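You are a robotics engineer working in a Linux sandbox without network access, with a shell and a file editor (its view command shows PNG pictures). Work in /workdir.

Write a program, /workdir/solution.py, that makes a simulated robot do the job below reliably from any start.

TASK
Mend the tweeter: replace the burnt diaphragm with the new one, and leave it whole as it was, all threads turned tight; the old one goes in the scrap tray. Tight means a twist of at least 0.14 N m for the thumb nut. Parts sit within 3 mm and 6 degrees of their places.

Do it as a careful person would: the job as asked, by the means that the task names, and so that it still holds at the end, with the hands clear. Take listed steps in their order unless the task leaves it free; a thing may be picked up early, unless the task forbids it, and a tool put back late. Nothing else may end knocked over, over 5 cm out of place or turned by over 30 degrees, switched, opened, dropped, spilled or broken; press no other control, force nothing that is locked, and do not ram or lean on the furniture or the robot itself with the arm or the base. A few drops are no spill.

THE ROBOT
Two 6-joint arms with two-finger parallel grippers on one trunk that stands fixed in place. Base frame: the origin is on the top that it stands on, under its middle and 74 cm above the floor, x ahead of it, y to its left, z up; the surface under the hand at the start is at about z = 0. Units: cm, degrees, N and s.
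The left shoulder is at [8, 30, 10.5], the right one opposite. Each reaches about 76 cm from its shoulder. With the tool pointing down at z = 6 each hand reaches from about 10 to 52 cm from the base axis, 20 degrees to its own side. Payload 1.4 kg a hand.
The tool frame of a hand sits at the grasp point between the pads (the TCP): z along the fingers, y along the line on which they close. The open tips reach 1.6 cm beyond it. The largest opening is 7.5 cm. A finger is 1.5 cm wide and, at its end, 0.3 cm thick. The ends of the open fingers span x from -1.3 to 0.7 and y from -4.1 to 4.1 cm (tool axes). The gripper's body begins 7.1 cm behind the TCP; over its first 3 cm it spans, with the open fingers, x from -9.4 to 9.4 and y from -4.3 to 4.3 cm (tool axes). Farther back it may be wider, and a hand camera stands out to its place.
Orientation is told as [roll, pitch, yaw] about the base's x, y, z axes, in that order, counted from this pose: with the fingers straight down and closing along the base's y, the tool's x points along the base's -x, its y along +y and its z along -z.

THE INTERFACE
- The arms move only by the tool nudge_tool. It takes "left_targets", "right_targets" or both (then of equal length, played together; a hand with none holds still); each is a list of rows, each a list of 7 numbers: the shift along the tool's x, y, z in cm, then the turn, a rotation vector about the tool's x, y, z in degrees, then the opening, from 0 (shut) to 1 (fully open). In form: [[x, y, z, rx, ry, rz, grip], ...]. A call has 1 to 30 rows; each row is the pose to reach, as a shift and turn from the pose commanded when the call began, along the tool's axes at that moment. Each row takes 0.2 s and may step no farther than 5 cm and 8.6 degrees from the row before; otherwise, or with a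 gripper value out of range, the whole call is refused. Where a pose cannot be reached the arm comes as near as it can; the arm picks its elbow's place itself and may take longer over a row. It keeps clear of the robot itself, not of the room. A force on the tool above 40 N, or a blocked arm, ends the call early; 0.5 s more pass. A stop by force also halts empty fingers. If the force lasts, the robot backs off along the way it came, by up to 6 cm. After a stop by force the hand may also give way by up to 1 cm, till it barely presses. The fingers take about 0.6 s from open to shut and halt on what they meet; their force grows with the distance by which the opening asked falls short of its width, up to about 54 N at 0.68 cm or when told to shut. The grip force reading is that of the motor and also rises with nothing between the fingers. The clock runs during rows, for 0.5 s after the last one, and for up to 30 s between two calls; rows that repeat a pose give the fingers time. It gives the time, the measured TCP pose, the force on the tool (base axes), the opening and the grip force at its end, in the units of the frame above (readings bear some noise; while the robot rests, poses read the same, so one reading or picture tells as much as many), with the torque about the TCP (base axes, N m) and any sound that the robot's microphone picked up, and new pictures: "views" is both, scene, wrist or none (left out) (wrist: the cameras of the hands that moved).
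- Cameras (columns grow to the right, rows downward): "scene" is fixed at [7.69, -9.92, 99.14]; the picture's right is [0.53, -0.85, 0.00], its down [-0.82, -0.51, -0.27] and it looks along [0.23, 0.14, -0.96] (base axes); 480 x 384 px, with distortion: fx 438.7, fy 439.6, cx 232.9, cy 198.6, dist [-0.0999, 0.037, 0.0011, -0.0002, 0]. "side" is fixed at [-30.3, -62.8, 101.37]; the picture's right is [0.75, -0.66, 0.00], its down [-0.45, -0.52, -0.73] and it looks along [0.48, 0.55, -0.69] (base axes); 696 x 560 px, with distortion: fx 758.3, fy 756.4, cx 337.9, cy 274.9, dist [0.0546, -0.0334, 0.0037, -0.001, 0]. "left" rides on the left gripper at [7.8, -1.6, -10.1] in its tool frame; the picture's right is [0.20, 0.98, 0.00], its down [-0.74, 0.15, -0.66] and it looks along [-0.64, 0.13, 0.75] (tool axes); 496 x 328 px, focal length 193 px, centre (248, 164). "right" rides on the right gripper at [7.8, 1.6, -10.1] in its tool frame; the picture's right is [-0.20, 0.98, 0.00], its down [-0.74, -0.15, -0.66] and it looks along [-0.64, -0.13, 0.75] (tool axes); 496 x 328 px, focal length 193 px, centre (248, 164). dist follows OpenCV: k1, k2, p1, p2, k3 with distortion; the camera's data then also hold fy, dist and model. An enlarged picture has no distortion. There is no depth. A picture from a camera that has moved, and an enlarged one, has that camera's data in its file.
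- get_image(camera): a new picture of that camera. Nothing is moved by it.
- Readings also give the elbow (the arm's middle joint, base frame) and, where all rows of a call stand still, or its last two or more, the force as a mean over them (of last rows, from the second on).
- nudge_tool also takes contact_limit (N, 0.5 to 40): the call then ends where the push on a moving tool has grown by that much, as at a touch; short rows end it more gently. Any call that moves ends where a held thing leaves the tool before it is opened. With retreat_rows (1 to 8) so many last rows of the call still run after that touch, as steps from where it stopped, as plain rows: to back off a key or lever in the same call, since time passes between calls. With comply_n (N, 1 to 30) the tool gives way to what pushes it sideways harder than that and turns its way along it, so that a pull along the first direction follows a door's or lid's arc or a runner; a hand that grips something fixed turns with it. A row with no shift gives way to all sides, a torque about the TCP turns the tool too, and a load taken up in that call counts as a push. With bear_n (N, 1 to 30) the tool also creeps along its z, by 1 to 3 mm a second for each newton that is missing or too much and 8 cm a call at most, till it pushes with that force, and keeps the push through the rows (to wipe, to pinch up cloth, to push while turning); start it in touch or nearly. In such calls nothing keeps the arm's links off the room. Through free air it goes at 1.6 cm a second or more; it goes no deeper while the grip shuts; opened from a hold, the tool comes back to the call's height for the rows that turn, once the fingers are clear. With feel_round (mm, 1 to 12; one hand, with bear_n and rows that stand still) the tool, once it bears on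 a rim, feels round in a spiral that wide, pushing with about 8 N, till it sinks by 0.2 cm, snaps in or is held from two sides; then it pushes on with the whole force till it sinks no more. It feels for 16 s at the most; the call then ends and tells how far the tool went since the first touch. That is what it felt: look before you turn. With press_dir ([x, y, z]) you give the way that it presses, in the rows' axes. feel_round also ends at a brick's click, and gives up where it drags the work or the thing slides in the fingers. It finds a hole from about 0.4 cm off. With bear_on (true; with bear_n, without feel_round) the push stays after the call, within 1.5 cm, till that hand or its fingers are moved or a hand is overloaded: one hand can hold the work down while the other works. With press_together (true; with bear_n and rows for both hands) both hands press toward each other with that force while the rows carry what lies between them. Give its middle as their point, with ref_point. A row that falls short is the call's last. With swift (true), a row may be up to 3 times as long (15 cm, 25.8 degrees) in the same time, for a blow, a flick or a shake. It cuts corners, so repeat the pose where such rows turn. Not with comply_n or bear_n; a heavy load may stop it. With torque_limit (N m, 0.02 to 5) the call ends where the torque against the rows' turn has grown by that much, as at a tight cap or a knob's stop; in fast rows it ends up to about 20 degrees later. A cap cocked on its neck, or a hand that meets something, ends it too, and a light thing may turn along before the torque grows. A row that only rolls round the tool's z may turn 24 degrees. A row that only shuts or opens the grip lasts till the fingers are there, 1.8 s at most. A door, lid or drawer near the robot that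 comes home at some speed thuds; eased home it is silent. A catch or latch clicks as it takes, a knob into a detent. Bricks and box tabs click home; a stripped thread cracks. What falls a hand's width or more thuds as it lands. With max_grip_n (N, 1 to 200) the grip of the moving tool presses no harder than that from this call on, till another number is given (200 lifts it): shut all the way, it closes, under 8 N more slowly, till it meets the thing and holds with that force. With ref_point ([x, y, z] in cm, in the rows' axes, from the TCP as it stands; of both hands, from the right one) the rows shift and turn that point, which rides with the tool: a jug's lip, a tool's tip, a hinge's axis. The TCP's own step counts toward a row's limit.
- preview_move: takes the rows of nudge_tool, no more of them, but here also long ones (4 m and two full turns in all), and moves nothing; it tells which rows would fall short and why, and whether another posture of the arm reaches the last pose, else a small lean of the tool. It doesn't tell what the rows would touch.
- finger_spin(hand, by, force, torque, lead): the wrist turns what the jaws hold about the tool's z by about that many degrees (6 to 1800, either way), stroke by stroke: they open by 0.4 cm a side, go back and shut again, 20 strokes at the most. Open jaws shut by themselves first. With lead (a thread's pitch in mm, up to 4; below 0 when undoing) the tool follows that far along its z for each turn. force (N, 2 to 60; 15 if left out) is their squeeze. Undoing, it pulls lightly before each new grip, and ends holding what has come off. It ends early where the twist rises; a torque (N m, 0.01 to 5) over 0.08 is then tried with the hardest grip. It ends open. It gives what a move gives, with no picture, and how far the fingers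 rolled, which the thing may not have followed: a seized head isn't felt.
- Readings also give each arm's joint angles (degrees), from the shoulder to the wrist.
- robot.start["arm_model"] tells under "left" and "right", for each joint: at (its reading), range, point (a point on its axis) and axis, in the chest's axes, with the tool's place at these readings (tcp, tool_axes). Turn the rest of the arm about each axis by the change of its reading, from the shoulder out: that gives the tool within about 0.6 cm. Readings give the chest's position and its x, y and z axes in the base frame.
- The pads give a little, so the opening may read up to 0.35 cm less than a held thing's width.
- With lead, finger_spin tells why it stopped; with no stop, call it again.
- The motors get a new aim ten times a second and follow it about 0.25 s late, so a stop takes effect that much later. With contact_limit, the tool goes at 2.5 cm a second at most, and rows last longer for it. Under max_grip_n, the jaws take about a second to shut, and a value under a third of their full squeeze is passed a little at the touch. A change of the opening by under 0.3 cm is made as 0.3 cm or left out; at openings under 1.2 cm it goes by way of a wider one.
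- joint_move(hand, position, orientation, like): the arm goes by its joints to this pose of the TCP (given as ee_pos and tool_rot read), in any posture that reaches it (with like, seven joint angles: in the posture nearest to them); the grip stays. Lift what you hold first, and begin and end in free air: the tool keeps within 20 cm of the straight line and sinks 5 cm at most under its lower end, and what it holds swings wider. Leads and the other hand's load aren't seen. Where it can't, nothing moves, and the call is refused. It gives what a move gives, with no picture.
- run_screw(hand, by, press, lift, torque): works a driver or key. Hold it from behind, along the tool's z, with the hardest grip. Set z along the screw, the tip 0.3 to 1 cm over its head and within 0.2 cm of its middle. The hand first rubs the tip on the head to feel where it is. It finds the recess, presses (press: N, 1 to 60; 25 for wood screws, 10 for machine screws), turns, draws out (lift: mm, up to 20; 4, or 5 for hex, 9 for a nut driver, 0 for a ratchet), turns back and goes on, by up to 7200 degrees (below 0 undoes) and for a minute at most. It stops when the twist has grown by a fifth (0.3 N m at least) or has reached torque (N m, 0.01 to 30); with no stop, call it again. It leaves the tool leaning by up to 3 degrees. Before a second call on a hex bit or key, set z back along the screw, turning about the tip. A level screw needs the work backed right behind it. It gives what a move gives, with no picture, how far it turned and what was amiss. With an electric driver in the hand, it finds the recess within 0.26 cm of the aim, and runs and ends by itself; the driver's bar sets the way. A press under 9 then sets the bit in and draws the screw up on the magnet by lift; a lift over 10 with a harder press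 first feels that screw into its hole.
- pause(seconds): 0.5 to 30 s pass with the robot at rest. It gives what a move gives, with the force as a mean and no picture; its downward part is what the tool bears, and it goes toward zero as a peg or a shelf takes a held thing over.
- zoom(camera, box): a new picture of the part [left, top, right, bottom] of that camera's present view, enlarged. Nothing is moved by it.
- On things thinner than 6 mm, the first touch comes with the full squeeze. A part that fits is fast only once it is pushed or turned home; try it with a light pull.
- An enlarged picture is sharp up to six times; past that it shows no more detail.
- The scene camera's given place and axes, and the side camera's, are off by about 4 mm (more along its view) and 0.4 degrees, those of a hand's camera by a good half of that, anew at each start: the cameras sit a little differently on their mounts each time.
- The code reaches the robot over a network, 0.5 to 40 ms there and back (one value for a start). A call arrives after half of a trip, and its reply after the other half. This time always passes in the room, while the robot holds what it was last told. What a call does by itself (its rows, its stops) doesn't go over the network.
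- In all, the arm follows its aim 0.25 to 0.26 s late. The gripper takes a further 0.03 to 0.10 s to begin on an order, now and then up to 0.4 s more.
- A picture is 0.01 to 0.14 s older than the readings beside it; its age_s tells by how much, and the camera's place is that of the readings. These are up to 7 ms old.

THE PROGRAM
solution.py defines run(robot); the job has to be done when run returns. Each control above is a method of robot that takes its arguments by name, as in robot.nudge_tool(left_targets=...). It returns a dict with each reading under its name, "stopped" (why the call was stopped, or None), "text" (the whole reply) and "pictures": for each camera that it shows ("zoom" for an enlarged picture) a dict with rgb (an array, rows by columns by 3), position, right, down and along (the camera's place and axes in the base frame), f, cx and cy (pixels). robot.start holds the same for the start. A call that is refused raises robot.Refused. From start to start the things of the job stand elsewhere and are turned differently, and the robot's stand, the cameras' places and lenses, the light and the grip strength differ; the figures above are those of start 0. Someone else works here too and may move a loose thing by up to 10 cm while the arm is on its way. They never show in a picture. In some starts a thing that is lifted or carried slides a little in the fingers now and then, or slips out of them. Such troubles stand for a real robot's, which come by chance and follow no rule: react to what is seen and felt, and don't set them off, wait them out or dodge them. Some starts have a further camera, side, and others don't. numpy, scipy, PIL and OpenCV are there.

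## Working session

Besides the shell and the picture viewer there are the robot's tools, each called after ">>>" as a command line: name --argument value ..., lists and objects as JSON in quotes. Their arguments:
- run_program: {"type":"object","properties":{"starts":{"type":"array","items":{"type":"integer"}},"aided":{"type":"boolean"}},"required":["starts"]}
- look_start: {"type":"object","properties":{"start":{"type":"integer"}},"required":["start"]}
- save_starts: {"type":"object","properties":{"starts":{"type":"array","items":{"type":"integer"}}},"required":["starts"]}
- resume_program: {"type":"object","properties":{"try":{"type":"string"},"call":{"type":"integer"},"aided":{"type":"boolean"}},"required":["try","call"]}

Start 0 reads:
time: 0.0
left_ee_pos: [39.86, 29.74, 12.75]
left_tool_rot: [-0.2, -0.1, 0.1]
left_force: [-0.2, -0.1, -0.4]
left_ft_torque: [-0.01, -0.02, 0.0]
left_finger_gap: 7.5
left_gripper_force: 0.0
left_joint angles: [0.3, 24.8, 0.0, 73.6, 81.4, 89.8, 0.4]
left_elbow: [19.1, 29.9, 34.49]
right_ee_pos: [39.93, -29.81, 13.01]
right_tool_rot: [0.2, -0.3, -0.2]
right_force: [-0.4, 1.0, 0.0]
right_ft_torque: [0.04, 0.0, 0.01]
right_finger_gap: 7.5
right_gripper_force: 0.1
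right_joint angles: [0.2, 24.9, 0.0, 72.9, 81.9, 89.8, 0.4]
right_elbow: [19.1, -29.98, 34.41]
chest position: [0.01, 0.0, 10.49]
chest axes: [[1.0, 0.0, 0.0], [0.0, 1.0, 0.0], [0.0, 0.0, 1.0]]
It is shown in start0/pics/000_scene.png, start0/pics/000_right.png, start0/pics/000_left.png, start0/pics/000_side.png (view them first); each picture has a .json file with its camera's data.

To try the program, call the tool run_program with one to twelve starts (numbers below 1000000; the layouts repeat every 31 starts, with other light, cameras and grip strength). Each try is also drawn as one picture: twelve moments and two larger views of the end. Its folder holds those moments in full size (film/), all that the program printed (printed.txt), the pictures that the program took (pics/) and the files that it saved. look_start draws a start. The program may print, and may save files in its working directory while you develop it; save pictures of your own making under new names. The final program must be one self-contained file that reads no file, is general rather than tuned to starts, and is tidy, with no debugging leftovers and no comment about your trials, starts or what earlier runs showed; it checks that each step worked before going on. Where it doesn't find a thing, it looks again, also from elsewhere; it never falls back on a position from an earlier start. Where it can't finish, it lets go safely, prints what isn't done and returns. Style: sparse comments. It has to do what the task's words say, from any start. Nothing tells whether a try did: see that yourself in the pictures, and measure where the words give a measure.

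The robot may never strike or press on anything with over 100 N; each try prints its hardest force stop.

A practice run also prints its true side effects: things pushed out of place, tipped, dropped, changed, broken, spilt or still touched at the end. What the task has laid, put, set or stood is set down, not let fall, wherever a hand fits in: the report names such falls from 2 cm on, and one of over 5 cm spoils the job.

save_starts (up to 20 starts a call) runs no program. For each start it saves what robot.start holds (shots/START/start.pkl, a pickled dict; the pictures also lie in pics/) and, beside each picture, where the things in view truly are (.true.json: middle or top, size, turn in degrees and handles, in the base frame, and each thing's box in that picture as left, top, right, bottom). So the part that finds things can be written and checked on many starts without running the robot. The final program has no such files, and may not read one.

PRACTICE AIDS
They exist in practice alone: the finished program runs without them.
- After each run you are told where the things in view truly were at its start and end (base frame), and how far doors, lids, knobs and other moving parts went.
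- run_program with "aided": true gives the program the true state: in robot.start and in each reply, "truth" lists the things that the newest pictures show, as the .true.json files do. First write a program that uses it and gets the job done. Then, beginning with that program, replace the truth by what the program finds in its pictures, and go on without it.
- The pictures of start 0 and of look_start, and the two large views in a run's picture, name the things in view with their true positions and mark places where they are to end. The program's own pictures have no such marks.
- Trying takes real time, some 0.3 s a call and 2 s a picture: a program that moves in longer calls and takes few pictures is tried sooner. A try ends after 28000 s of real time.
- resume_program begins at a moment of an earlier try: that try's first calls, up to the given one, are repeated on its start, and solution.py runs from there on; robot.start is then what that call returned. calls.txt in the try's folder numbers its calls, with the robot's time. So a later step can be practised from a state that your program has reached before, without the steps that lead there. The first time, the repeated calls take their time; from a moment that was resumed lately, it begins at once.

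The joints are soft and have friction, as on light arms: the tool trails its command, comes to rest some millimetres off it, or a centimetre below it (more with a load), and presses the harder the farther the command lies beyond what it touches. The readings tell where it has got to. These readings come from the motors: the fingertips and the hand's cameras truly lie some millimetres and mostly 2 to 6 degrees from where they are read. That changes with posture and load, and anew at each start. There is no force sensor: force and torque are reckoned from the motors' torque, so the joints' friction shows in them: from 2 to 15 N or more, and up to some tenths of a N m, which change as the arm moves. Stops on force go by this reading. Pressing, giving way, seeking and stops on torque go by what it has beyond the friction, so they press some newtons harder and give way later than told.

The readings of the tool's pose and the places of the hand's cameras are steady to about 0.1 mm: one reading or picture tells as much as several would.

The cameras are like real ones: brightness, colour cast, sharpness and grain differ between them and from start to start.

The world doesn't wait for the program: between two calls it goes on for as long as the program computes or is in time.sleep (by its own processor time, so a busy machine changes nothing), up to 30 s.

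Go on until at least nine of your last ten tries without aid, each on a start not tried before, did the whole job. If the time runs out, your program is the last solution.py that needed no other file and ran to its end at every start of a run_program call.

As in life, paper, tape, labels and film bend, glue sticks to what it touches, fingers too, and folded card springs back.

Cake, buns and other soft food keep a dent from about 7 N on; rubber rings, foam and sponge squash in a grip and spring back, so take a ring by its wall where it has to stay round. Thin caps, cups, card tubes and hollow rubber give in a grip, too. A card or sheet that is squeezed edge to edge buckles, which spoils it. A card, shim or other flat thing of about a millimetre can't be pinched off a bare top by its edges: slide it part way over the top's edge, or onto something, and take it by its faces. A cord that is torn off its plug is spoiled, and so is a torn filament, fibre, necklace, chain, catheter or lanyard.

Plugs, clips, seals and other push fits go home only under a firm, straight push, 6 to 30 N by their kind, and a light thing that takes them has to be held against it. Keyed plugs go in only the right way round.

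```bash
cd /workdir; ls -laR . | head -50; cat start0/pics/*.json; nproc; python3 --version
```

```text
.:
total 16
drwxr-xr-x  4 agent agent 4096 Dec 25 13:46 .
drwxr-xr-x 22 root  root  4096 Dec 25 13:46 ..
drwxr-xr-x  2 agent agent 4096 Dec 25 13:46 pics
drwxr-xr-x  3 agent agent 4096 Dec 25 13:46 start0

./pics:
total 8
drwxr-xr-x 2 agent agent 4096 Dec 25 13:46 .
drwxr-xr-x 4 agent agent 4096 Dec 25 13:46 ..

./start0:
total 12
drwxr-xr-x 3 agent agent 4096 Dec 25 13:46 .
drwxr-xr-x 4 agent agent 4096 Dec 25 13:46 ..
drwxr-xr-x 2 agent agent 4096 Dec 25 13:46 pics

./start0/pics:
total 1264
drwxr-xr-x 2 agent agent   4096 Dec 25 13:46 .
drwxr-xr-x 3 agent agent   4096 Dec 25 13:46 ..
-rw-r--r-- 1 agent agent    193 Jan  1  1970 000_left.json
-rw-r--r-- 1 agent agent 214837 Jan  1  1970 000_left.png
-rw-r--r-- 1 agent agent    195 Jan  1  1970 000_right.json
-rw-r--r-- 1 agent agent 239031 Jan  1  1970 000_right.png
-rw-r--r-- 1 agent agent    271 Jan  1  1970 000_scene.json
-rw-r--r-- 1 agent agent 287314 Jan  1  1970 000_scene.png
-rw-r--r-- 1 agent agent    272 Jan  1  1970 000_side.json
-rw-r--r-- 1 agent agent 516910 Jan  1  1970 000_side.png
{"position": [31.9, 28.16, 22.8], "right": [-0.2052, 0.9787, -0.0026], "down": [0.7369, 0.1562, 0.6577], "along": [0.644, 0.1331, -0.7532], "f": 192.9, "cx": 248.0, "cy": 164.0, "age_s": 0.032}{"position": [32.13, -28.16, 23.06], "right": [0.2066, 0.9784, 0.0044], "down": [0.735, -0.1582, 0.6594], "along": [0.6458, -0.133, -0.7518], "f": 192.9, "cx": 248.0, "cy": 164.0, "age_s": 0.035}{"position": [7.69, -9.92, 99.14], "right": [0.531, -0.8474, 0.0], "down": [-0.8168, -0.5119, -0.2661], "along": [0.2255, 0.1413, -0.9639], "f": 438.7, "cx": 232.9, "cy": 198.6, "fy": 439.6, "dist": [-0.0999, 0.037, 0.0011, -0.0002, 0], "model":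 "radial", "age_s": 0.109}{"position": [-30.3, -62.8, 101.37], "right": [0.7531, -0.658, 0.0], "down": [-0.4513, -0.5165, -0.7277], "along": [0.4788, 0.548, -0.6859], "f": 758.3, "cx": 337.9, "cy": 274.9, "fy": 756.4, "dist": [0.0546, -0.0334, 0.0037, -0.001, 0], "model": "radial", "age_s": 0.088}2
Python 3.13.15
```

View /workdir/start0/pics/000_scene.png

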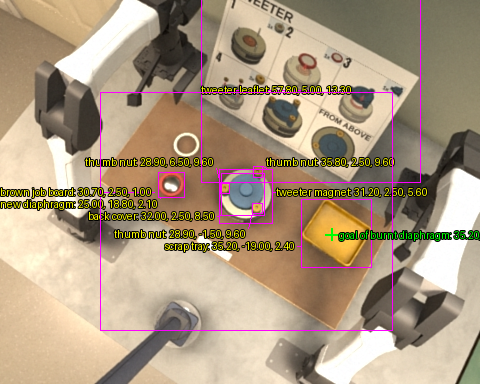

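View /workdir/start0/pics/000_side.png

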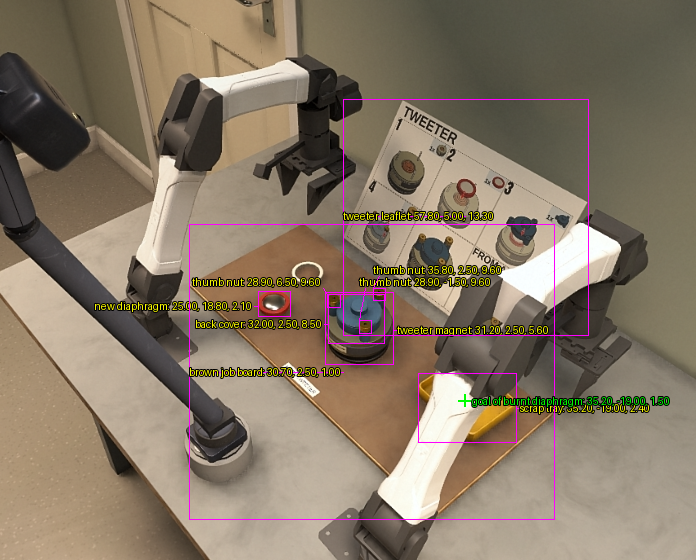

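View /workdir/start0/pics/000_left.png

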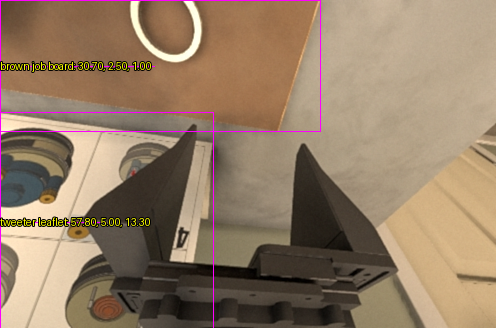

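View /workdir/start0/pics/000_right.png

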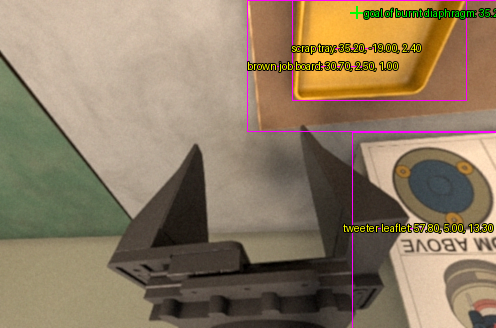

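>>> save_starts --starts '[0,1,2,3,4,5,6,7,8,9,10,11,12,13,14,15,16,17,18,19]'

```text
shots/0: start.pkl, pics/000_scene.true.json, pics/000_right.true.json, pics/000_left.true.json, pics/000_side.true.json
shots/1: start.pkl, pics/000_scene.true.json, pics/000_right.true.json, pics/000_left.true.json, pics/000_side.true.json
shots/2: start.pkl, pics/000_scene.true.json, pics/000_right.true.json, pics/000_left.true.json, pics/000_side.true.json
shots/3: start.pkl, pics/000_scene.true.json, pics/000_right.true.json, pics/000_left.true.json, pics/000_side.true.json
shots/4: start.pkl, pics/000_scene.true.json, pics/000_right.true.json, pics/000_left.true.json, pics/000_side.true.json
shots/5: start.pkl, pics/000_scene.true.json, pics/000_right.true.json, pics/000_left.true.json, pics/000_side.true.json
shots/6: start.pkl, pics/000_scene.true.json, pics/000_right.true.json, pics/000_left.true.json, pics/000_side.true.json
shots/7: start.pkl, pics/000_scene.true.json, pics/000_right.true.json, pics/000_left.true.json, pics/000_side.true.json
shots/8: start.pkl, pics/000_scene.true.json, pics/000_right.true.json, pics/000_left.true.json, pics/000_side.true.json
shots/9: start.pkl, pics/000_scene.true.json, pics/000_right.true.json, pics/000_left.true.json, pics/000_side.true.json
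shots/10: start.pkl, pics/000_scene.true.json, pics/000_right.true.json, pics/000_left.true.json, pics/000_side.true.json
shots/11: start.pkl, pics/000_scene.true.json, pics/000_right.true.json, pics/000_left.true.json, pics/000_side.true.json
shots/12: start.pkl, pics/000_scene.true.json, pics/000_right.true.json, pics/000_left.true.json, pics/000_side.true.json
shots/13: start.pkl, pics/000_scene.true.json, pics/000_right.true.json, pics/000_left.true.json, pics/000_side.true.json
shots/14: start.pkl, pics/000_scene.true.json, pics/000_right.true.json, pics/000_left.true.json, pics/000_side.true.json
shots/15: start.pkl, pics/000_scene.true.json, pics/000_right.true.json, pics/000_left.true.json, pics/000_side.true.json
shots/16: start.pkl, pics/000_scene.true.json, pics/000_right.true.json, pics/000_left.true.json, pics/000_side.true.json
shots/17: start.pkl, pics/000_scene.true.json, pics/000_right.true.json, pics/000_left.true.json, pics/000_side.true.json
shots/18: start.pkl, pics/000_scene.true.json, pics/000_right.true.json, pics/000_left.true.json, pics/000_side.true.json
shots/19: start.pkl, pics/000_scene.true.json, pics/000_right.true.json, pics/000_left.true.json, pics/000_side.true.json
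```

```bash
cd /workdir; ls -R shots | head -40; cat shots/0/pics/*scene.true.json; pip list 2>/dev/null; free -g
```

```text
shots:
0
1
10
11
12
13
14
15
16
17
18
19
2
3
4
5
6
7
8
9

shots/0:
pics
start.pkl

shots/0/pics:
000_left.json
000_left.png
000_left.true.json
000_right.json
000_right.png
000_right.true.json
000_scene.json
000_scene.png
000_scene.true.json
000_side.json
000_side.png
000_side.true.json

{"time_s": 0.0, "things": [{"name": "new diaphragm", "centre": [25.0, 18.8, 2.1], "size": [5.6, 5.6, 2.0], "yaw": -33.0, "tilt": 0, "foot_top_z": [1.1, 3.1], "box": [158, 172, 184, 197]}, {"name": "back cover", "centre": [32.0, 2.5, 8.5], "size": [9.7, 9.3, 3.6], "yaw": -90.0, "tilt": 0, "foot_top_z": [6.7, 10.3], "box": [221, 173, 264, 215]}, {"name": "thumb nut", "centre": [28.9, -1.5, 9.6], "size": [1.8, 1.8, 1.4], "yaw": -90.0, "tilt": 0, "foot_top_z": [8.9, 10.3], "box": [252, 203, 262, 213]}, {"name": "thumb nut", "centre": [35.8, 2.5, 9.6], "size": [1.8, 1.8, 1.4], "yaw": -90.0, "tilt": 0, "foot_top_z": [8.9, 10.3], "box": [253, 166, 262, 177]}, {"name": "thumb nut", "centre": [28.9, 6.5, 9.6], "size": [1.8, 1.8, 1.4], "yaw": -90.0, "tilt": 0, "foot_top_z": [8.9, 10.3], "box": [220, 183, 229, 193]}, {"name": "scrap tray", "top": [35.2, -19.0, 1.5], "size": [11.9, 9.9], "yaw": -93.0}, {"name": "scrap tray", "centre": [35.2, -19.0, 2.4], "size": [12.5, 10.5, 2.6], "yaw": -93.0, "tilt": 0, "foot_top_z": [1.1, 3.7], "box": [301, 199, 371, 267]}, {"name": "tweeter magnet", "centre": [31.2, 2.5, 5.6], "size": [11.8, 11.8, 8.9], "yaw": -90.0, "tilt": 0, "foot_top_z": [1.1, 10.0], "box": [219, 169, 272, 223]}, {"name": "tweeter leaflet", "centre": [57.8, 5.0, 13.3], "size": [42.0, 19.3, 26.5], "yaw": -90.0, "tilt": 0, "foot_top_z": [0.0, 26.5], "box": [201, -5, 420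, 182]}, {"name": "brown job board", "centre": [30.7, 2.5, 1.0], "size": [64.0, 28.0, 1.9], "yaw": -90.0, "tilt": 0, "foot_top_z": [0.0, 1.9], "box": [100, 92, 392, 330]}]}               total        used        free      shared  buff/cache   available
Mem:               3           0           3           0           0           3
Swap:              0           0           0
```

>>> save_starts --starts '[20,21,22,23,24,25,26,27,28,29,30]'

```text
shots/20: start.pkl, pics/000_scene.true.json, pics/000_right.true.json, pics/000_left.true.json, pics/000_side.true.json
shots/21: start.pkl, pics/000_scene.true.json, pics/000_right.true.json, pics/000_left.true.json, pics/000_side.true.json
shots/22: start.pkl, pics/000_scene.true.json, pics/000_right.true.json, pics/000_left.true.json, pics/000_side.true.json
shots/23: start.pkl, pics/000_scene.true.json, pics/000_right.true.json, pics/000_left.true.json, pics/000_side.true.json
shots/24: start.pkl, pics/000_scene.true.json, pics/000_right.true.json, pics/000_left.true.json, pics/000_side.true.json
shots/25: start.pkl, pics/000_scene.true.json, pics/000_right.true.json, pics/000_left.true.json, pics/000_side.true.json
shots/26: start.pkl, pics/000_scene.true.json, pics/000_right.true.json, pics/000_left.true.json, pics/000_side.true.json
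shots/27: start.pkl, pics/000_scene.true.json, pics/000_right.true.json, pics/000_left.true.json, pics/000_side.true.json
shots/28: start.pkl, pics/000_scene.true.json, pics/000_right.true.json, pics/000_left.true.json, pics/000_side.true.json
shots/29: start.pkl, pics/000_scene.true.json, pics/000_right.true.json, pics/000_left.true.json, pics/000_side.true.json
shots/30: start.pkl, pics/000_scene.true.json, pics/000_right.true.json, pics/000_left.true.json, pics/000_side.true.json
```

```bash
cd /workdir; cat > show.py <<'E'
import pickle,json,numpy as np
s=pickle.load(open('shots/0/start.pkl','rb'))
for k,v in s.items():
    if k=='pictures':
        for c,p in v.items(): print(c,{a:(b.shape if hasattr(b,'shape') and b.size>10 else b) for a,b in p.items()})
    else: print(k,':',v)
for i in range(31):
    try: t=json.load(open(f'shots/{i}/pics/000_scene.true.json'))
    except Exception as e: continue
    print(i,[(x['name'],x.get('centre'),x['size'],x['yaw']) for x in t['things'] if 'centre' in x and x['name']!='thumb nut'])
E
python3 show.py; python3 -c "import cv2,scipy,numpy;print(cv2.__version__,scipy.__version__,numpy.__version__)"; python3 -c "import matplotlib"; python3 -c "import torch"; which gcc g++
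```

```text
stopped : None
text : time: 0.0
left_ee_pos: [39.86, 29.74, 12.75]
left_tool_rot: [-0.2, -0.1, 0.1]
left_force: [-0.2, -0.1, -0.4]
left_ft_torque: [-0.01, -0.02, 0.0]
left_finger_gap: 7.5
left_gripper_force: 0.0
left_joint angles: [0.3, 24.8, 0.0, 73.6, 81.4, 89.8, 0.4]
left_elbow: [19.1, 29.9, 34.49]
right_ee_pos: [39.93, -29.81, 13.01]
right_tool_rot: [0.2, -0.3, -0.2]
right_force: [-0.4, 1.0, 0.0]
right_ft_torque: [0.04, 0.0, 0.01]
right_finger_gap: 7.5
right_gripper_force: 0.1
right_joint angles: [0.2, 24.9, 0.0, 72.9, 81.9, 89.8, 0.4]
right_elbow: [19.1, -29.98, 34.41]
chest position: [0.01, 0.0, 10.49]
chest axes: [[1.0, 0.0, 0.0], [0.0, 1.0, 0.0], [0.0, 0.0, 1.0]]
time : 0.0
left_ee_pos : [39.86, 29.74, 12.75]
left_tool_rot : [-0.2, -0.1, 0.1]
left_force : [-0.2, -0.1, -0.4]
left_ft_torque : [-0.01, -0.02, 0.0]
left_finger_gap : 7.5
left_gripper_force : 0.0
left_joint angles : [0.3, 24.8, 0.0, 73.6, 81.4, 89.8, 0.4]
left_elbow : [19.1, 29.9, 34.49]
right_ee_pos : [39.93, -29.81, 13.01]
right_tool_rot : [0.2, -0.3, -0.2]
right_force : [-0.4, 1.0, 0.0]
right_ft_torque : [0.04, 0.0, 0.01]
right_finger_gap : 7.5
right_gripper_force : 0.1
right_joint angles : [0.2, 24.9, 0.0, 72.9, 81.9, 89.8, 0.4]
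right_elbow : [19.1, -29.98, 34.41]
chest position : [0.01, 0.0, 10.49]
chest axes : [[1.0, 0.0, 0.0], [0.0, 1.0, 0.0], [0.0, 0.0, 1.0]]
scene {'position': array([ 7.69, -9.92, 99.14]), 'right': array([ 0.531 , -0.8474,  0.    ]), 'down': array([-0.8168, -0.5119, -0.2661]), 'along': array([ 0.2255,  0.1413, -0.9639]), 'f': 438.7, 'cx': 232.9, 'cy': 198.6, 'fy': 439.6, 'dist': array([-0.0999,  0.037 ,  0.0011, -0.0002,  0.    ]), 'model': 'radial', 'age_s': 0.109, 'rgb': (384, 480, 3)}
right {'position': array([ 32.13, -28.16,  23.06]), 'right': array([0.2066, 0.9784, 0.0044]), 'down': array([ 0.735 , -0.1582,  0.6594]), 'along': array([ 0.6458, -0.133 , -0.7518]), 'f': 192.9, 'cx': 248.0, 'cy': 164.0, 'age_s': 0.035, 'rgb': (328, 496, 3)}
left {'position': array([31.9 , 28.16, 22.8 ]), 'right': array([-0.2052,  0.9787, -0.0026]), 'down': array([0.7369, 0.1562, 0.6577]), 'along': array([ 0.644 ,  0.1331, -0.7532]), 'f': 192.9, 'cx': 248.0, 'cy': 164.0, 'age_s': 0.032, 'rgb': (328, 496, 3)}
side {'position': array([-30.3 , -62.8 , 101.37]), 'right': array([ 0.7531, -0.658 ,  0.    ]), 'down': array([-0.4513, -0.5165, -0.7277]), 'along': array([ 0.4788,  0.548 , -0.6859]), 'f': 758.3, 'cx': 337.9, 'cy': 274.9, 'fy': 756.4, 'dist': array([ 0.0546, -0.0334,  0.0037, -0.001 ,  0.    ]), 'model': 'radial', 'age_s': 0.088, 'rgb': (560, 696, 3)}
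arm_model : {'left': {'at': [0.27, 24.84, 0.0, 73.59, 81.44, 89.81, 0.39], 'range': [[-148.0, 173.0], [-88.0, 118.0], [0.0, 0.0], [2.0, 175.0], [-88.0, 88.0], [2.0, 178.0], [-118.0, 118.0]], 'point': [[6.0, 30.0, -4.09], [8.0, 29.99, 0.0], [8.0, 29.99, 0.0], [19.09, 29.94, 23.96], [44.21, 29.82, 26.3], [48.17, 29.8, 18.91], [44.23, 29.81, 15.37]], 'axis': [[0.0, 0.0, -1.0], [0.0047, 1.0, 0.0], [0.0, 0.0, 0.0], [0.0047, 1.0, 0.0], [0.0047, 1.0, 0.0], [1.0, -0.0047, 0.0022], [-0.0022, 0.0033, 1.0]], 'slides': [False, False, False, False, False, False, False], 'tcp': [39.86, 29.76, 2.26], 'tool_axes': [[-1.0, -0.0021, -0.0022], [-0.002, 1.0, -0.0033], [0.0022, -0.0033, -1.0]]}, 'right': {'at': [0.21, 24.91, 0.0, 72.89, 81.92, 89.84, 0.44], 'range': [[-148.0, 173.0], [-88.0, 118.0], [0.0, 0.0], [2.0, 175.0], [-88.0, 88.0], [2.0, 178.0], [-118.0, 118.0]], 'point': [[6.0, -30.0, -4.09], [8.0, -29.99, 0.0], [8.0, -29.99, 0.0], [19.12, -29.95, 23.95], [44.21, -29.86, 26.56], [48.19, -29.85, 19.18], [44.26, -29.85, 15.63]], 'axis': [[0.0, 0.0, 1.0], [-0.0036, 1.0, 0.0], [0.0, 0.0, 0.0], [-0.0036, 1.0, 0.0], [-0.0036, 1.0, 0.0], [-1.0, -0.0036, -0.0048], [0.0048, 0.0029, -1.0]], 'slides': [False, False, False, False, False, False, False], 'tcp': [39.92, -29.8, 2.51], 'tool_axes': [[-1.0, 0.004, -0.0048], [0.004, 1.0, 0.0029], [0.0048, 0.0029, -1.0]]}}
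0 [('new diaphragm', [25.0, 18.8, 2.1], [5.6, 5.6, 2.0], -33.0), ('back cover', [32.0, 2.5, 8.5], [9.7, 9.3, 3.6], -90.0), ('scrap tray', [35.2, -19.0, 2.4], [12.5, 10.5, 2.6], -93.0), ('tweeter magnet', [31.2, 2.5, 5.6], [11.8, 11.8, 8.9], -90.0), ('tweeter leaflet', [57.8, 5.0, 13.3], [42.0, 19.3, 26.5], -90.0), ('brown job board', [30.7, 2.5, 1.0], [64.0, 28.0, 1.9], -90.0)]
1 [('new diaphragm', [30.5, 17.6, 2.1], [5.6, 5.6, 2.0], 124.0), ('back cover', [32.0, 2.5, 8.5], [9.7, 9.3, 3.6], -90.0), ('scrap tray', [35.2, -19.0, 2.4], [12.5, 10.5, 2.6], -93.0), ('tweeter leaflet', [56.8, 5.6, 13.3], [42.0, 19.3, 26.5], -89.0), ('tweeter magnet', [31.2, 2.5, 5.6], [11.8, 11.8, 8.9], -90.0), ('brown job board', [30.7, 2.5, 1.0], [64.0, 28.0, 1.9], -90.0)]
2 [('new diaphragm', [27.7, 14.0, 2.1], [5.6, 5.6, 2.0], 91.0), ('back cover', [32.0, -2.5, 8.5], [9.7, 9.3, 3.6], -90.0), ('scrap tray', [35.2, -24.0, 2.4], [12.5, 10.5, 2.6], -93.0), ('tweeter magnet', [31.2, -2.5, 5.6], [11.8, 11.8, 8.9], -90.0), ('tweeter leaflet', [56.9, -4.2, 13.3], [42.0, 19.3, 26.5], -90.0), ('brown job board', [30.7, -2.5, 1.0], [64.0, 28.0, 1.9], -90.0)]
3 [('new diaphragm', [26.1, 14.7, 2.1], [5.6, 5.6, 2.0], -71.0), ('back cover', [32.0, 2.5, 8.5], [9.7, 9.3, 3.6], -90.0), ('scrap tray', [35.2, -19.0, 2.4], [12.5, 10.5, 2.6], -93.0), ('tweeter magnet', [31.2, 2.5, 5.6], [11.8, 11.8, 8.9], -90.0), ('brown job board', [30.7, 2.5, 1.0], [64.0, 28.0, 1.9], -90.0), ('tweeter leaflet', [57.0, 1.0, 13.3], [42.0, 19.3, 26.5], -91.0)]
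4 [('new diaphragm', [34.2, 13.9, 2.1], [5.6, 5.6, 2.0], -29.0), ('back cover', [37.0, -7.5, 8.5], [9.7, 9.3, 3.6], -90.0), ('scrap tray', [40.2, -29.0, 2.4], [12.5, 10.5, 2.6], -93.0), ('tweeter magnet', [36.2, -7.5, 5.6], [11.8, 11.8, 8.9], -90.0), ('brown job board', [35.7, -7.5, 1.0], [64.0, 28.0, 1.9], -90.0), ('tweeter leaflet', [62.1, -6.6, 13.3], [42.0, 19.3, 26.5], -88.0)]
5 [('new diaphragm', [25.9, 20.0, 2.1], [5.6, 5.6, 2.0], -116.0), ('back cover', [32.0, 2.5, 8.5], [9.7, 9.3, 3.6], -90.0), ('scrap tray', [35.2, -19.0, 2.4], [12.5, 10.5, 2.6], -93.0), ('tweeter magnet', [31.2, 2.5, 5.6], [11.8, 11.8, 8.9], -90.0), ('brown job board', [30.7, 2.5, 1.0], [64.0, 28.0, 1.9], -90.0), ('tweeter leaflet', [56.0, 2.5, 13.3], [42.0, 19.3, 26.5], -90.0)]
6 [('new diaphragm', [30.4, 2.4, 2.1], [5.6, 5.6, 2.0], 92.0), ('back cover', [37.0, 12.5, 8.5], [9.7, 9.3, 3.6], -90.0), ('tweeter magnet', [36.2, 12.5, 5.6], [11.8, 11.8, 8.9], -90.0), ('brown job board', [35.7, 12.5, 1.0], [64.0, 28.0, 1.9], -90.0), ('scrap tray', [40.2, -9.0, 2.4], [12.5, 10.5, 2.6], -93.0), ('tweeter leaflet', [62.3, 14.9, 13.3], [42.0, 19.3, 26.5], -88.0)]
7 [('new diaphragm', [38.8, 14.9, 2.1], [5.6, 5.6, 2.0], 95.0), ('back cover', [32.0, 2.5, 8.5], [9.7, 9.3, 3.6], -90.0), ('scrap tray', [35.2, -19.0, 2.4], [12.5, 10.5, 2.6], -93.0), ('tweeter leaflet', [56.7, 5.7, 13.3], [42.0, 19.3, 26.5], -90.0), ('tweeter magnet', [31.2, 2.5, 5.6], [11.8, 11.8, 8.9], -90.0), ('brown job board', [30.7, 2.5, 1.0], [64.0, 28.0, 1.9], -90.0)]
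8 [('new diaphragm', [27.4, 15.0, 2.1], [5.6, 5.6, 2.0], -148.0), ('back cover', [32.0, 2.5, 8.5], [9.7, 9.3, 3.6], -90.0), ('scrap tray', [35.2, -19.0, 2.4], [12.5, 10.5, 2.6], -93.0), ('tweeter magnet', [31.2, 2.5, 5.6], [11.8, 11.8, 8.9], -90.0), ('brown job board', [30.7, 2.5, 1.0], [64.0, 28.0, 1.9], -90.0), ('tweeter leaflet', [57.0, 3.3, 13.3], [42.0, 19.3, 26.5], -90.0)]
9 [('new diaphragm', [25.1, 17.0, 2.1], [5.6, 5.6, 2.0], -34.0), ('back cover', [32.0, 2.5, 8.5], [9.7, 9.3, 3.6], -90.0), ('scrap tray', [35.2, -19.0, 2.4], [12.5, 10.5, 2.6], -93.0), ('tweeter magnet', [31.2, 2.5, 5.6], [11.8, 11.8, 8.9], -90.0), ('brown job board', [30.7, 2.5, 1.0], [64.0, 28.0, 1.9], -90.0), ('tweeter leaflet', [57.0, -0.3, 13.3], [42.0, 19.3, 26.5], -88.0)]
10 [('new diaphragm', [33.4, 5.6, 2.1], [5.6, 5.6, 2.0], -32.0), ('back cover', [37.0, -7.5, 8.5], [9.7, 9.3, 3.6], -90.0), ('scrap tray', [37.1, -20.9, 2.4], [12.5, 10.5, 2.6], 4.0), ('tweeter magnet', [36.2, -7.5, 5.6], [11.8, 11.8, 8.9], -90.0), ('brown job board', [35.7, -7.5, 1.0], [64.0, 28.0, 1.9], -90.0), ('tweeter leaflet', [61.4, -6.8, 13.3], [42.0, 19.3, 26.5], -90.0)]
11 [('new diaphragm', [30.3, 9.5, 2.1], [5.6, 5.6, 2.0], 13.0), ('back cover', [32.0, -2.5, 8.5], [9.7, 9.3, 3.6], -90.0), ('scrap tray', [35.2, -24.0, 2.4], [12.5, 10.5, 2.6], -93.0), ('tweeter magnet', [31.2, -2.5, 5.6], [11.8, 11.8, 8.9], -90.0), ('tweeter leaflet', [57.4, -4.9, 13.3], [42.0, 19.3, 26.5], -90.0), ('brown job board', [30.7, -2.5, 1.0], [64.0, 28.0, 1.9], -90.0)]
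12 [('new diaphragm', [41.1, 25.9, 2.1], [5.6, 5.6, 2.0], 41.0), ('back cover', [32.0, 7.5, 8.5], [9.7, 9.3, 3.6], -90.0), ('scrap tray', [35.2, -14.0, 2.4], [12.5, 10.5, 2.6], -93.0), ('tweeter magnet', [31.2, 7.5, 5.6], [11.8, 11.8, 8.9], -90.0), ('tweeter leaflet', [56.9, 10.3, 13.3], [42.0, 19.3, 26.5], -90.0), ('brown job board', [30.7, 7.5, 1.0], [64.0, 28.0, 1.9], -90.0)]
13 [('new diaphragm', [40.1, 39.7, 2.1], [5.6, 5.6, 2.0], 12.0), ('back cover', [32.0, 12.5, 8.5], [9.7, 9.3, 3.6], -90.0), ('tweeter magnet', [31.2, 12.5, 5.6], [11.8, 11.8, 8.9], -90.0), ('brown job board', [30.7, 12.5, 1.0], [64.0, 28.0, 1.9], -90.0), ('tweeter leaflet', [57.9, 13.1, 13.3], [42.0, 19.3, 26.5], -90.0), ('scrap tray', [35.2, -9.0, 2.4], [12.5, 10.5, 2.6], -93.0)]
14 [('new diaphragm', [29.6, 20.5, 2.1], [5.6, 5.6, 2.0], -175.0), ('back cover', [32.0, 2.5, 8.5], [9.7, 9.3, 3.6], -90.0), ('scrap tray', [35.2, -19.0, 2.4], [12.5, 10.5, 2.6], -93.0), ('tweeter magnet', [31.2, 2.5, 5.6], [11.8, 11.8, 8.9], -90.0), ('brown job board', [30.7, 2.5, 1.0], [64.0, 28.0, 1.9], -90.0), ('tweeter leaflet', [57.5, 3.6, 13.3], [42.0, 19.3, 26.5], -91.0)]
15 [('new diaphragm', [24.3, 13.2, 2.1], [5.6, 5.6, 2.0], 179.0), ('back cover', [37.0, 7.5, 8.5], [9.7, 9.3, 3.6], -90.0), ('scrap tray', [40.2, -14.0, 2.4], [12.5, 10.5, 2.6], -93.0), ('tweeter magnet', [36.2, 7.5, 5.6], [11.8, 11.8, 8.9], -90.0), ('brown job board', [35.7, 7.5, 1.0], [64.0, 28.0, 1.9], -90.0), ('tweeter leaflet', [61.3, 5.2, 13.3], [42.0, 19.3, 26.5], -90.0)]
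16 [('new diaphragm', [39.8, 14.2, 2.2], [5.6, 5.6, 2.0], 14.0), ('back cover', [32.0, -7.5, 8.5], [9.7, 9.3, 3.6], -90.0), ('scrap tray', [35.2, -29.0, 2.4], [12.5, 10.5, 2.6], -93.0), ('tweeter magnet', [31.2, -7.5, 5.6], [11.8, 11.8, 8.9], -90.0), ('tweeter leaflet', [56.5, -9.0, 13.3], [42.0, 19.3, 26.5], -90.0), ('brown job board', [30.7, -7.5, 1.0], [64.0, 28.0, 1.9], -90.0)]
17 [('new diaphragm', [34.8, 15.2, 2.1], [5.6, 5.6, 2.0], 98.0), ('back cover', [32.0, 2.5, 8.5], [9.7, 9.3, 3.6], -90.0), ('scrap tray', [35.2, -19.0, 2.4], [12.5, 10.5, 2.6], -93.0), ('tweeter magnet', [31.2, 2.5, 5.6], [11.8, 11.8, 8.9], -90.0), ('brown job board', [30.7, 2.5, 1.0], [64.0, 28.0, 1.9], -90.0), ('tweeter leaflet', [56.0, 2.5, 13.3], [42.0, 19.3, 26.5], -90.0)]
18 [('new diaphragm', [31.5, 38.2, 2.1], [5.6, 5.6, 2.0], 12.0), ('back cover', [32.0, 12.5, 8.5], [9.7, 9.3, 3.6], -90.0), ('tweeter magnet', [31.2, 12.5, 5.6], [11.8, 11.8, 8.9], -90.0), ('brown job board', [30.7, 12.5, 1.0], [64.0, 28.0, 1.9], -90.0), ('scrap tray', [35.2, -9.0, 2.4], [12.5, 10.5, 2.6], -93.0), ('tweeter leaflet', [56.9, 10.0, 13.3], [42.0, 19.3, 26.5], -89.0)]
19 [('new diaphragm', [43.0, 38.2, 2.1], [5.6, 5.6, 2.0], 134.0), ('back cover', [37.0, 12.5, 8.5], [9.7, 9.3, 3.6], -90.0), ('tweeter magnet', [36.2, 12.5, 5.6], [11.8, 11.8, 8.9], -90.0), ('brown job board', [35.7, 12.5, 1.0], [64.0, 28.0, 1.9], -90.0), ('scrap tray', [40.2, -9.0, 2.4], [12.5, 10.5, 2.6], -93.0), ('tweeter leaflet', [61.4, 13.0, 13.3], [42.0, 19.3, 26.5], -89.0)]
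20 [('new diaphragm', [25.2, 13.0, 2.1], [5.6, 5.6, 2.0], 54.0), ('back cover', [37.0, 7.5, 8.5], [9.7, 9.3, 3.6], -90.0), ('scrap tray', [40.2, -14.0, 2.4], [12.5, 10.5, 2.6], -93.0), ('tweeter magnet', [36.2, 7.5, 5.6], [11.8, 11.8, 8.9], -90.0), ('brown job board', [35.7, 7.5, 1.0], [64.0, 28.0, 1.9], -90.0), ('tweeter leaflet', [61.8, 4.5, 13.3], [42.0, 19.3, 26.5], -91.0)]
21 [('new diaphragm', [33.7, 14.3, 2.1], [5.6, 5.6, 2.0], 143.0), ('back cover', [32.0, 2.5, 8.5], [9.7, 9.3, 3.6], -90.0), ('scrap tray', [35.2, -19.0, 2.4], [12.5, 10.5, 2.6], -93.0), ('tweeter magnet', [31.2, 2.5, 5.6], [11.8, 11.8, 8.9], -90.0), ('brown job board', [30.7, 2.5, 1.0], [64.0, 28.0, 1.9], -90.0), ('tweeter leaflet', [56.5, 3.0, 13.3], [42.0, 19.3, 26.5], -91.0)]
22 [('new diaphragm', [19.5, 0.7, 2.1], [5.6, 5.6, 2.0], -88.0), ('back cover', [32.0, 7.5, 8.5], [9.7, 9.3, 3.6], -90.0), ('scrap tray', [35.2, -14.0, 2.4], [12.5, 10.5, 2.6], -93.0), ('tweeter magnet', [31.2, 7.5, 5.6], [11.8, 11.8, 8.9], -90.0), ('brown job board', [30.7, 7.5, 1.0], [64.0, 28.0, 1.9], -90.0), ('tweeter leaflet', [56.0, 7.5, 13.3], [42.0, 19.3, 26.5], -90.0)]
23 [('new diaphragm', [24.9, 7.3, 2.1], [5.6, 5.6, 2.0], -138.0), ('back cover', [37.0, 7.5, 8.5], [9.7, 9.3, 3.6], -90.0), ('scrap tray', [40.2, -14.0, 2.4], [12.5, 10.5, 2.6], -93.0), ('tweeter magnet', [36.2, 7.5, 5.6], [11.8, 11.8, 8.9], -90.0), ('brown job board', [35.7, 7.5, 1.0], [64.0, 28.0, 1.9], -90.0), ('tweeter leaflet', [61.9, 7.5, 13.3], [42.0, 19.3, 26.5], -91.0)]
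24 [('new diaphragm', [45.7, 22.3, 2.1], [5.6, 5.6, 2.0], 175.0), ('back cover', [37.0, 7.5, 8.5], [9.7, 9.3, 3.6], -90.0), ('scrap tray', [40.2, -14.0, 2.4], [12.5, 10.5, 2.6], -93.0), ('tweeter magnet', [36.2, 7.5, 5.6], [11.8, 11.8, 8.9], -90.0), ('brown job board', [35.7, 7.5, 1.0], [64.0, 28.0, 1.9], -90.0), ('tweeter leaflet', [61.7, 5.0, 13.3], [42.0, 19.3, 26.5], -89.0)]
25 [('new diaphragm', [37.6, 20.9, 2.1], [5.6, 5.6, 2.0], -74.0), ('back cover', [37.0, 7.5, 8.5], [9.7, 9.3, 3.6], -90.0), ('scrap tray', [40.2, -14.0, 2.4], [12.5, 10.5, 2.6], -93.0), ('tweeter magnet', [36.2, 7.5, 5.6], [11.8, 11.8, 8.9], -90.0), ('brown job board', [35.7, 7.5, 1.0], [64.0, 28.0, 1.9], -90.0), ('tweeter leaflet', [62.0, 6.3, 13.3], [42.0, 19.3, 26.5], -93.0)]
26 [('new diaphragm', [32.1, 26.2, 2.2], [5.6, 5.6, 2.0], 167.0), ('back cover', [32.0, 2.5, 8.5], [9.7, 9.3, 3.6], -90.0), ('scrap tray', [35.2, -19.0, 2.4], [12.5, 10.5, 2.6], -93.0), ('tweeter magnet', [31.2, 2.5, 5.6], [11.8, 11.8, 8.9], -90.0), ('brown job board', [30.7, 2.5, 1.0], [64.0, 28.0, 1.9], -90.0), ('tweeter leaflet', [57.2, 1.6, 13.3], [42.0, 19.3, 26.5], -92.0)]
27 [('new diaphragm', [40.3, 10.4, 2.2], [5.6, 5.6, 2.0], -115.0), ('back cover', [32.0, -7.5, 8.5], [9.7, 9.3, 3.6], -90.0), ('scrap tray', [35.2, -29.0, 2.4], [12.5, 10.5, 2.6], -93.0), ('tweeter magnet', [31.2, -7.5, 5.6], [11.8, 11.8, 8.9], -90.0), ('brown job board', [30.7, -7.5, 1.0], [64.0, 28.0, 1.9], -90.0), ('tweeter leaflet', [57.9, -7.5, 13.3], [42.0, 19.3, 26.5], -90.0)]
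28 [('new diaphragm', [32.3, 11.1, 2.1], [5.6, 5.6, 2.0], 95.0), ('back cover', [32.0, -2.5, 8.5], [9.7, 9.3, 3.6], -90.0), ('scrap tray', [35.2, -24.0, 2.4], [12.5, 10.5, 2.6], -93.0), ('tweeter magnet', [31.2, -2.5, 5.6], [11.8, 11.8, 8.9], -90.0), ('brown job board', [30.7, -2.5, 1.0], [64.0, 28.0, 1.9], -90.0), ('tweeter leaflet', [56.7, -2.6, 13.3], [42.0, 19.3, 26.5], -92.0)]
29 [('new diaphragm', [44.9, 6.9, 2.1], [5.6, 5.6, 2.0], 38.0), ('back cover', [37.0, -7.5, 8.5], [9.7, 9.3, 3.6], -90.0), ('scrap tray', [40.2, -29.0, 2.4], [12.5, 10.5, 2.6], -93.0), ('tweeter magnet', [36.2, -7.5, 5.6], [11.8, 11.8, 8.9], -90.0), ('brown job board', [35.7, -7.5, 1.0], [64.0, 28.0, 1.9], -90.0), ('tweeter leaflet', [62.7, -10.5, 13.3], [42.0, 19.3, 26.5], -90.0)]
30 [('new diaphragm', [27.1, 20.5, 2.1], [5.6, 5.6, 2.0], -51.0), ('back cover', [37.0, 7.5, 8.5], [9.7, 9.3, 3.6], -90.0), ('scrap tray', [40.2, -14.0, 2.4], [12.5, 10.5, 2.6], -93.0), ('tweeter magnet', [36.2, 7.5, 5.6], [11.8, 11.8, 8.9], -90.0), ('brown job board', [35.7, 7.5, 1.0], [64.0, 28.0, 1.9], -90.0), ('tweeter leaflet', [61.8, 7.0, 13.3], [42.0, 19.3, 26.5], -92.0)]
4.12.0 1.16.1 2.3.5Traceback (most recent call last):
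  File "<string>", line 1, in <module>
    import matplotlib
ModuleNotFoundError: No module named 'matplotlib'
Traceback (most recent call last):
  File "<string>", line 1, in <module>
    import torch
ModuleNotFoundError: No module named 'torch'
which: no gcc in (/usr/local/sbin:/usr/local/bin:/usr/sbin:/usr/bin:/sbin:/bin)
which: no g++ in (/usr/local/sbin:/usr/local/bin:/usr/sbin:/usr/bin:/sbin:/bin)
```

```bash
cd /workdir; mkdir -p v; cat > mont.py <<'E'
import cv2,numpy as np,sys
def mont(ims,cols,out,labels=None):
    h=max(i.shape[0] for i in ims); w=max(i.shape[1] for i in ims)
    rows=(len(ims)+cols-1)//cols
    M=np.zeros((rows*h,cols*w,3),np.uint8)
    for k,i in enumerate(ims):
        i=i.copy()
        if labels is not None: cv2.putText(i,str(labels[k]),(4,16),0,0.55,(0,255,255),2)
        M[k//cols*h:k//cols*h+i.shape[0],k%cols*w:k%cols*w+i.shape[1]]=i
    cv2.imwrite(out,M)
if __name__=='__main__':
    out=sys.argv[1];cols=int(sys.argv[2]);fs=sys.argv[3:]
    mont([cv2.imread(f) for f in fs],cols,out,[f.split('/')[-1] for f in fs])
E
python3 - <<'E'
from mont import *
import os
mont([cv2.imread(f'shots/{i}/pics/000_scene.png') for i in range(16)],4,'v/sc0.png',range(16))
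mont([cv2.imread(f'shots/{i}/pics/000_scene.png') for i in range(16,31)],4,'v/sc1.png',range(16,31))
print([i for i in range(31) if not os.path.exists(f'shots/{i}/pics/000_side.png')])
import pickle
for i in range(31):
    s=pickle.load(open(f'shots/{i}/start.pkl','rb'))
    p=s['pictures']
    print(i,s['left_ee_pos'],s['right_ee_pos'],s['chest position'],p['scene']['position'],p['scene']['f'],p['scene']['rgb'].shape,p['left']['f'],p['left']['rgb'].shape, p['side']['position'] if 'side' in p else None)
E
```

```text
[]
0 [39.86, 29.74, 12.75] [39.93, -29.81, 13.01] [0.01, 0.0, 10.49] [ 7.69 -9.92 99.14] 438.7 (384, 480, 3) 192.9 (328, 496, 3) [-30.3  -62.8  101.37]
1 [39.73, 29.76, 13.22] [39.89, -29.79, 13.06] [0.01, 0.02, 10.49] [ -3.07 -42.98  81.83] 476.8 (384, 480, 3) 192.9 (328, 496, 3) [ 5.67 18.15 96.06]
2 [39.88, 29.79, 12.54] [39.78, -29.83, 13.09] [-0.02, 0.01, 10.49] [-3.8  39.97 88.44] 476.8 (384, 480, 3) 192.9 (328, 496, 3) [  7.61 -20.77 100.15]
3 [39.85, 29.83, 12.47] [39.84, -29.8, 13.1] [0.02, 0.01, 10.49] [-11.97  51.39  71.3 ] 476.8 (384, 480, 3) 192.9 (328, 496, 3) [  7.36 -15.35  98.1 ]
4 [40.03, 29.79, 11.6] [39.74, -29.77, 13.17] [0.0, -0.0, 10.51] [-0.1  52.79 77.85] 475.2 (384, 480, 3) 192.9 (328, 496, 3) [ 10.87  -3.59 103.85]
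5 [39.79, 29.79, 13.13] [39.89, -29.82, 13.09] [-0.01, -0.01, 10.49] [ -8.27 -39.36  83.95] 476.8 (384, 480, 3) 192.9 (328, 496, 3) [35.66 21.43 97.72]
6 [39.83, 29.82, 13.28] [39.84, -29.84, 13.08] [0.01, -0.0, 10.48] [  2.66 -48.78  85.83] 475.6 (384, 480, 3) 192.9 (328, 496, 3) [ 43.49  -5.79 104.87]
7 [39.85, 29.77, 12.62] [39.98, -29.84, 13.02] [-0.01, -0.0, 10.5] [ 8.52 21.25 96.09] 476.8 (384, 480, 3) 192.9 (328, 496, 3) [  6.37 -34.04 129.02]
8 [39.95, 29.78, 12.04] [39.98, -29.77, 13.09] [0.0, -0.01, 10.5] [ -2.71 -50.97  76.43] 476.8 (384, 480, 3) 192.9 (328, 496, 3) [ 16.07   1.97 100.61]
9 [39.9, 29.78, 12.59] [39.73, -29.78, 13.11] [0.0, -0.0, 10.51] [-22.86  51.15  62.37] 476.8 (384, 480, 3) 192.9 (328, 496, 3) [ 7.92 -0.88 99.96]
10 [39.89, 29.75, 13.13] [39.88, -29.77, 13.08] [0.0, 0.02, 10.5] [-7.57 48.74 72.21] 476.8 (384, 480, 3) 192.9 (328, 496, 3) [ 5.78 -7.88 96.83]
11 [39.85, 29.8, 13.16] [39.72, -29.79, 13.11] [-0.0, 0.0, 10.49] [-9.98 39.45 85.01] 476.8 (384, 480, 3) 192.9 (328, 496, 3) [  8.75 -19.87 100.14]
12 [39.81, 29.82, 12.33] [39.99, -29.82, 13.08] [-0.0, 0.02, 10.51] [-20.67 -49.1   67.15] 460.8 (384, 480, 3) 192.9 (328, 496, 3) [-4.15  2.17 97.01]
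13 [40.0, 29.79, 10.85] [39.87, -29.77, 13.07] [-0.0, 0.0, 10.49] [  3.47 -38.36  91.49] 476.8 (384, 480, 3) 192.9 (328, 496, 3) [31.06 80.07 66.74]
14 [39.96, 29.77, 11.51] [39.67, -29.84, 13.14] [0.01, -0.01, 10.49] [ -2.87 -38.11  84.77] 476.8 (384, 480, 3) 192.9 (328, 496, 3) [ 3.05 21.25 94.23]
15 [39.67, 29.86, 13.17] [39.9, -29.78, 13.07] [0.01, -0.01, 10.49] [-8.6   0.22 63.5 ] 237.4 (384, 480, 3) 192.9 (328, 496, 3) [ 25.74   8.74 101.91]
16 [39.83, 29.78, 13.28] [39.88, -29.78, 13.07] [0.0, -0.01, 10.51] [ 19.35  -0.36 106.18] 451.6 (384, 480, 3) 192.9 (328, 496, 3) [-34.64 -58.74  45.59]
17 [39.84, 29.77, 13.13] [39.84, -29.8, 13.09] [0.0, -0.01, 10.5] [-18.35 -49.3   66.97] 473.8 (384, 480, 3) 192.9 (328, 496, 3) [-2.19 10.95 95.47]
18 [39.89, 29.8, 13.11] [39.78, -29.78, 13.08] [-0.0, -0.01, 10.5] [  3.42 -38.59  89.47] 476.8 (384, 480, 3) 192.9 (328, 496, 3) [ 37.62  25.65 102.3 ]
19 [39.98, 29.76, 11.83] [39.96, -29.81, 13.07] [0.0, 0.01, 10.52] [ -6.98 -50.7   73.35] 476.8 (384, 480, 3) 192.9 (328, 496, 3) [15.   80.13 61.75]
20 [39.79, 29.79, 13.41] [39.93, -29.77, 13.04] [-0.0, 0.02, 10.48] [ -8.6  -47.08  77.35] 476.8 (384, 480, 3) 192.9 (328, 496, 3) [ 5.15  9.03 98.88]
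21 [39.89, 29.74, 12.03] [39.87, -29.79, 13.07] [-0.01, -0.01, 10.5] [-10.56  39.    80.79] 476.8 (384, 480, 3) 192.9 (328, 496, 3) [ 12.38 -21.3   96.88]
22 [39.81, 29.78, 13.15] [39.82, -29.8, 13.1] [0.01, 0.01, 10.49] [-14.27  36.23  86.77] 476.8 (384, 480, 3) 192.9 (328, 496, 3) [ 38.48  -9.27 101.  ]
23 [39.69, 29.82, 12.64] [39.99, -29.77, 13.0] [0.01, 0.0, 10.5] [ -1.59 -48.31  82.33] 476.8 (384, 480, 3) 192.9 (328, 496, 3) [  8.67   9.06 101.48]
24 [39.77, 29.81, 13.16] [39.87, -29.78, 13.07] [-0.01, 0.0, 10.5] [  0.15 -34.87  83.9 ] 476.8 (384, 480, 3) 192.9 (328, 496, 3) [39.03 15.28 96.97]
25 [39.87, 29.77, 11.99] [39.9, -29.8, 13.08] [-0.0, -0.0, 10.5] [ -1.49 -45.39  78.02] 476.8 (384, 480, 3) 192.9 (328, 496, 3) [ 35.31   4.94 100.36]
26 [39.85, 29.76, 13.29] [39.8, -29.78, 13.07] [-0.01, -0.0, 10.49] [-8.4  41.96 79.52] 426.3 (384, 480, 3) 192.9 (328, 496, 3) [  9.42 -19.87  96.39]
27 [39.81, 29.75, 13.14] [39.83, -29.77, 13.06] [-0.0, -0.0, 10.47] [57.57 50.1  79.91] 476.8 (384, 480, 3) 192.9 (328, 496, 3) [  4.98  18.21 100.88]
28 [39.92, 29.76, 12.58] [39.95, -29.78, 13.06] [-0.01, -0.01, 10.5] [-7.98 40.05 85.8 ] 476.8 (384, 480, 3) 192.9 (328, 496, 3) [  5.69 -24.06  98.34]
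29 [39.87, 29.77, 13.12] [39.77, -29.8, 13.06] [0.02, -0.01, 10.49] [ 10.24  -8.95 103.45] 476.8 (384, 480, 3) 192.9 (328, 496, 3) [ 61.03  -5.68 137.32]
30 [39.6, 29.78, 13.17] [39.88, -29.81, 13.09] [0.01, 0.0, 10.49] [ -6.12 -49.84  77.09] 457.8 (384, 480, 3) 192.9 (328, 496, 3) [ 2.7  11.18 98.52]
```

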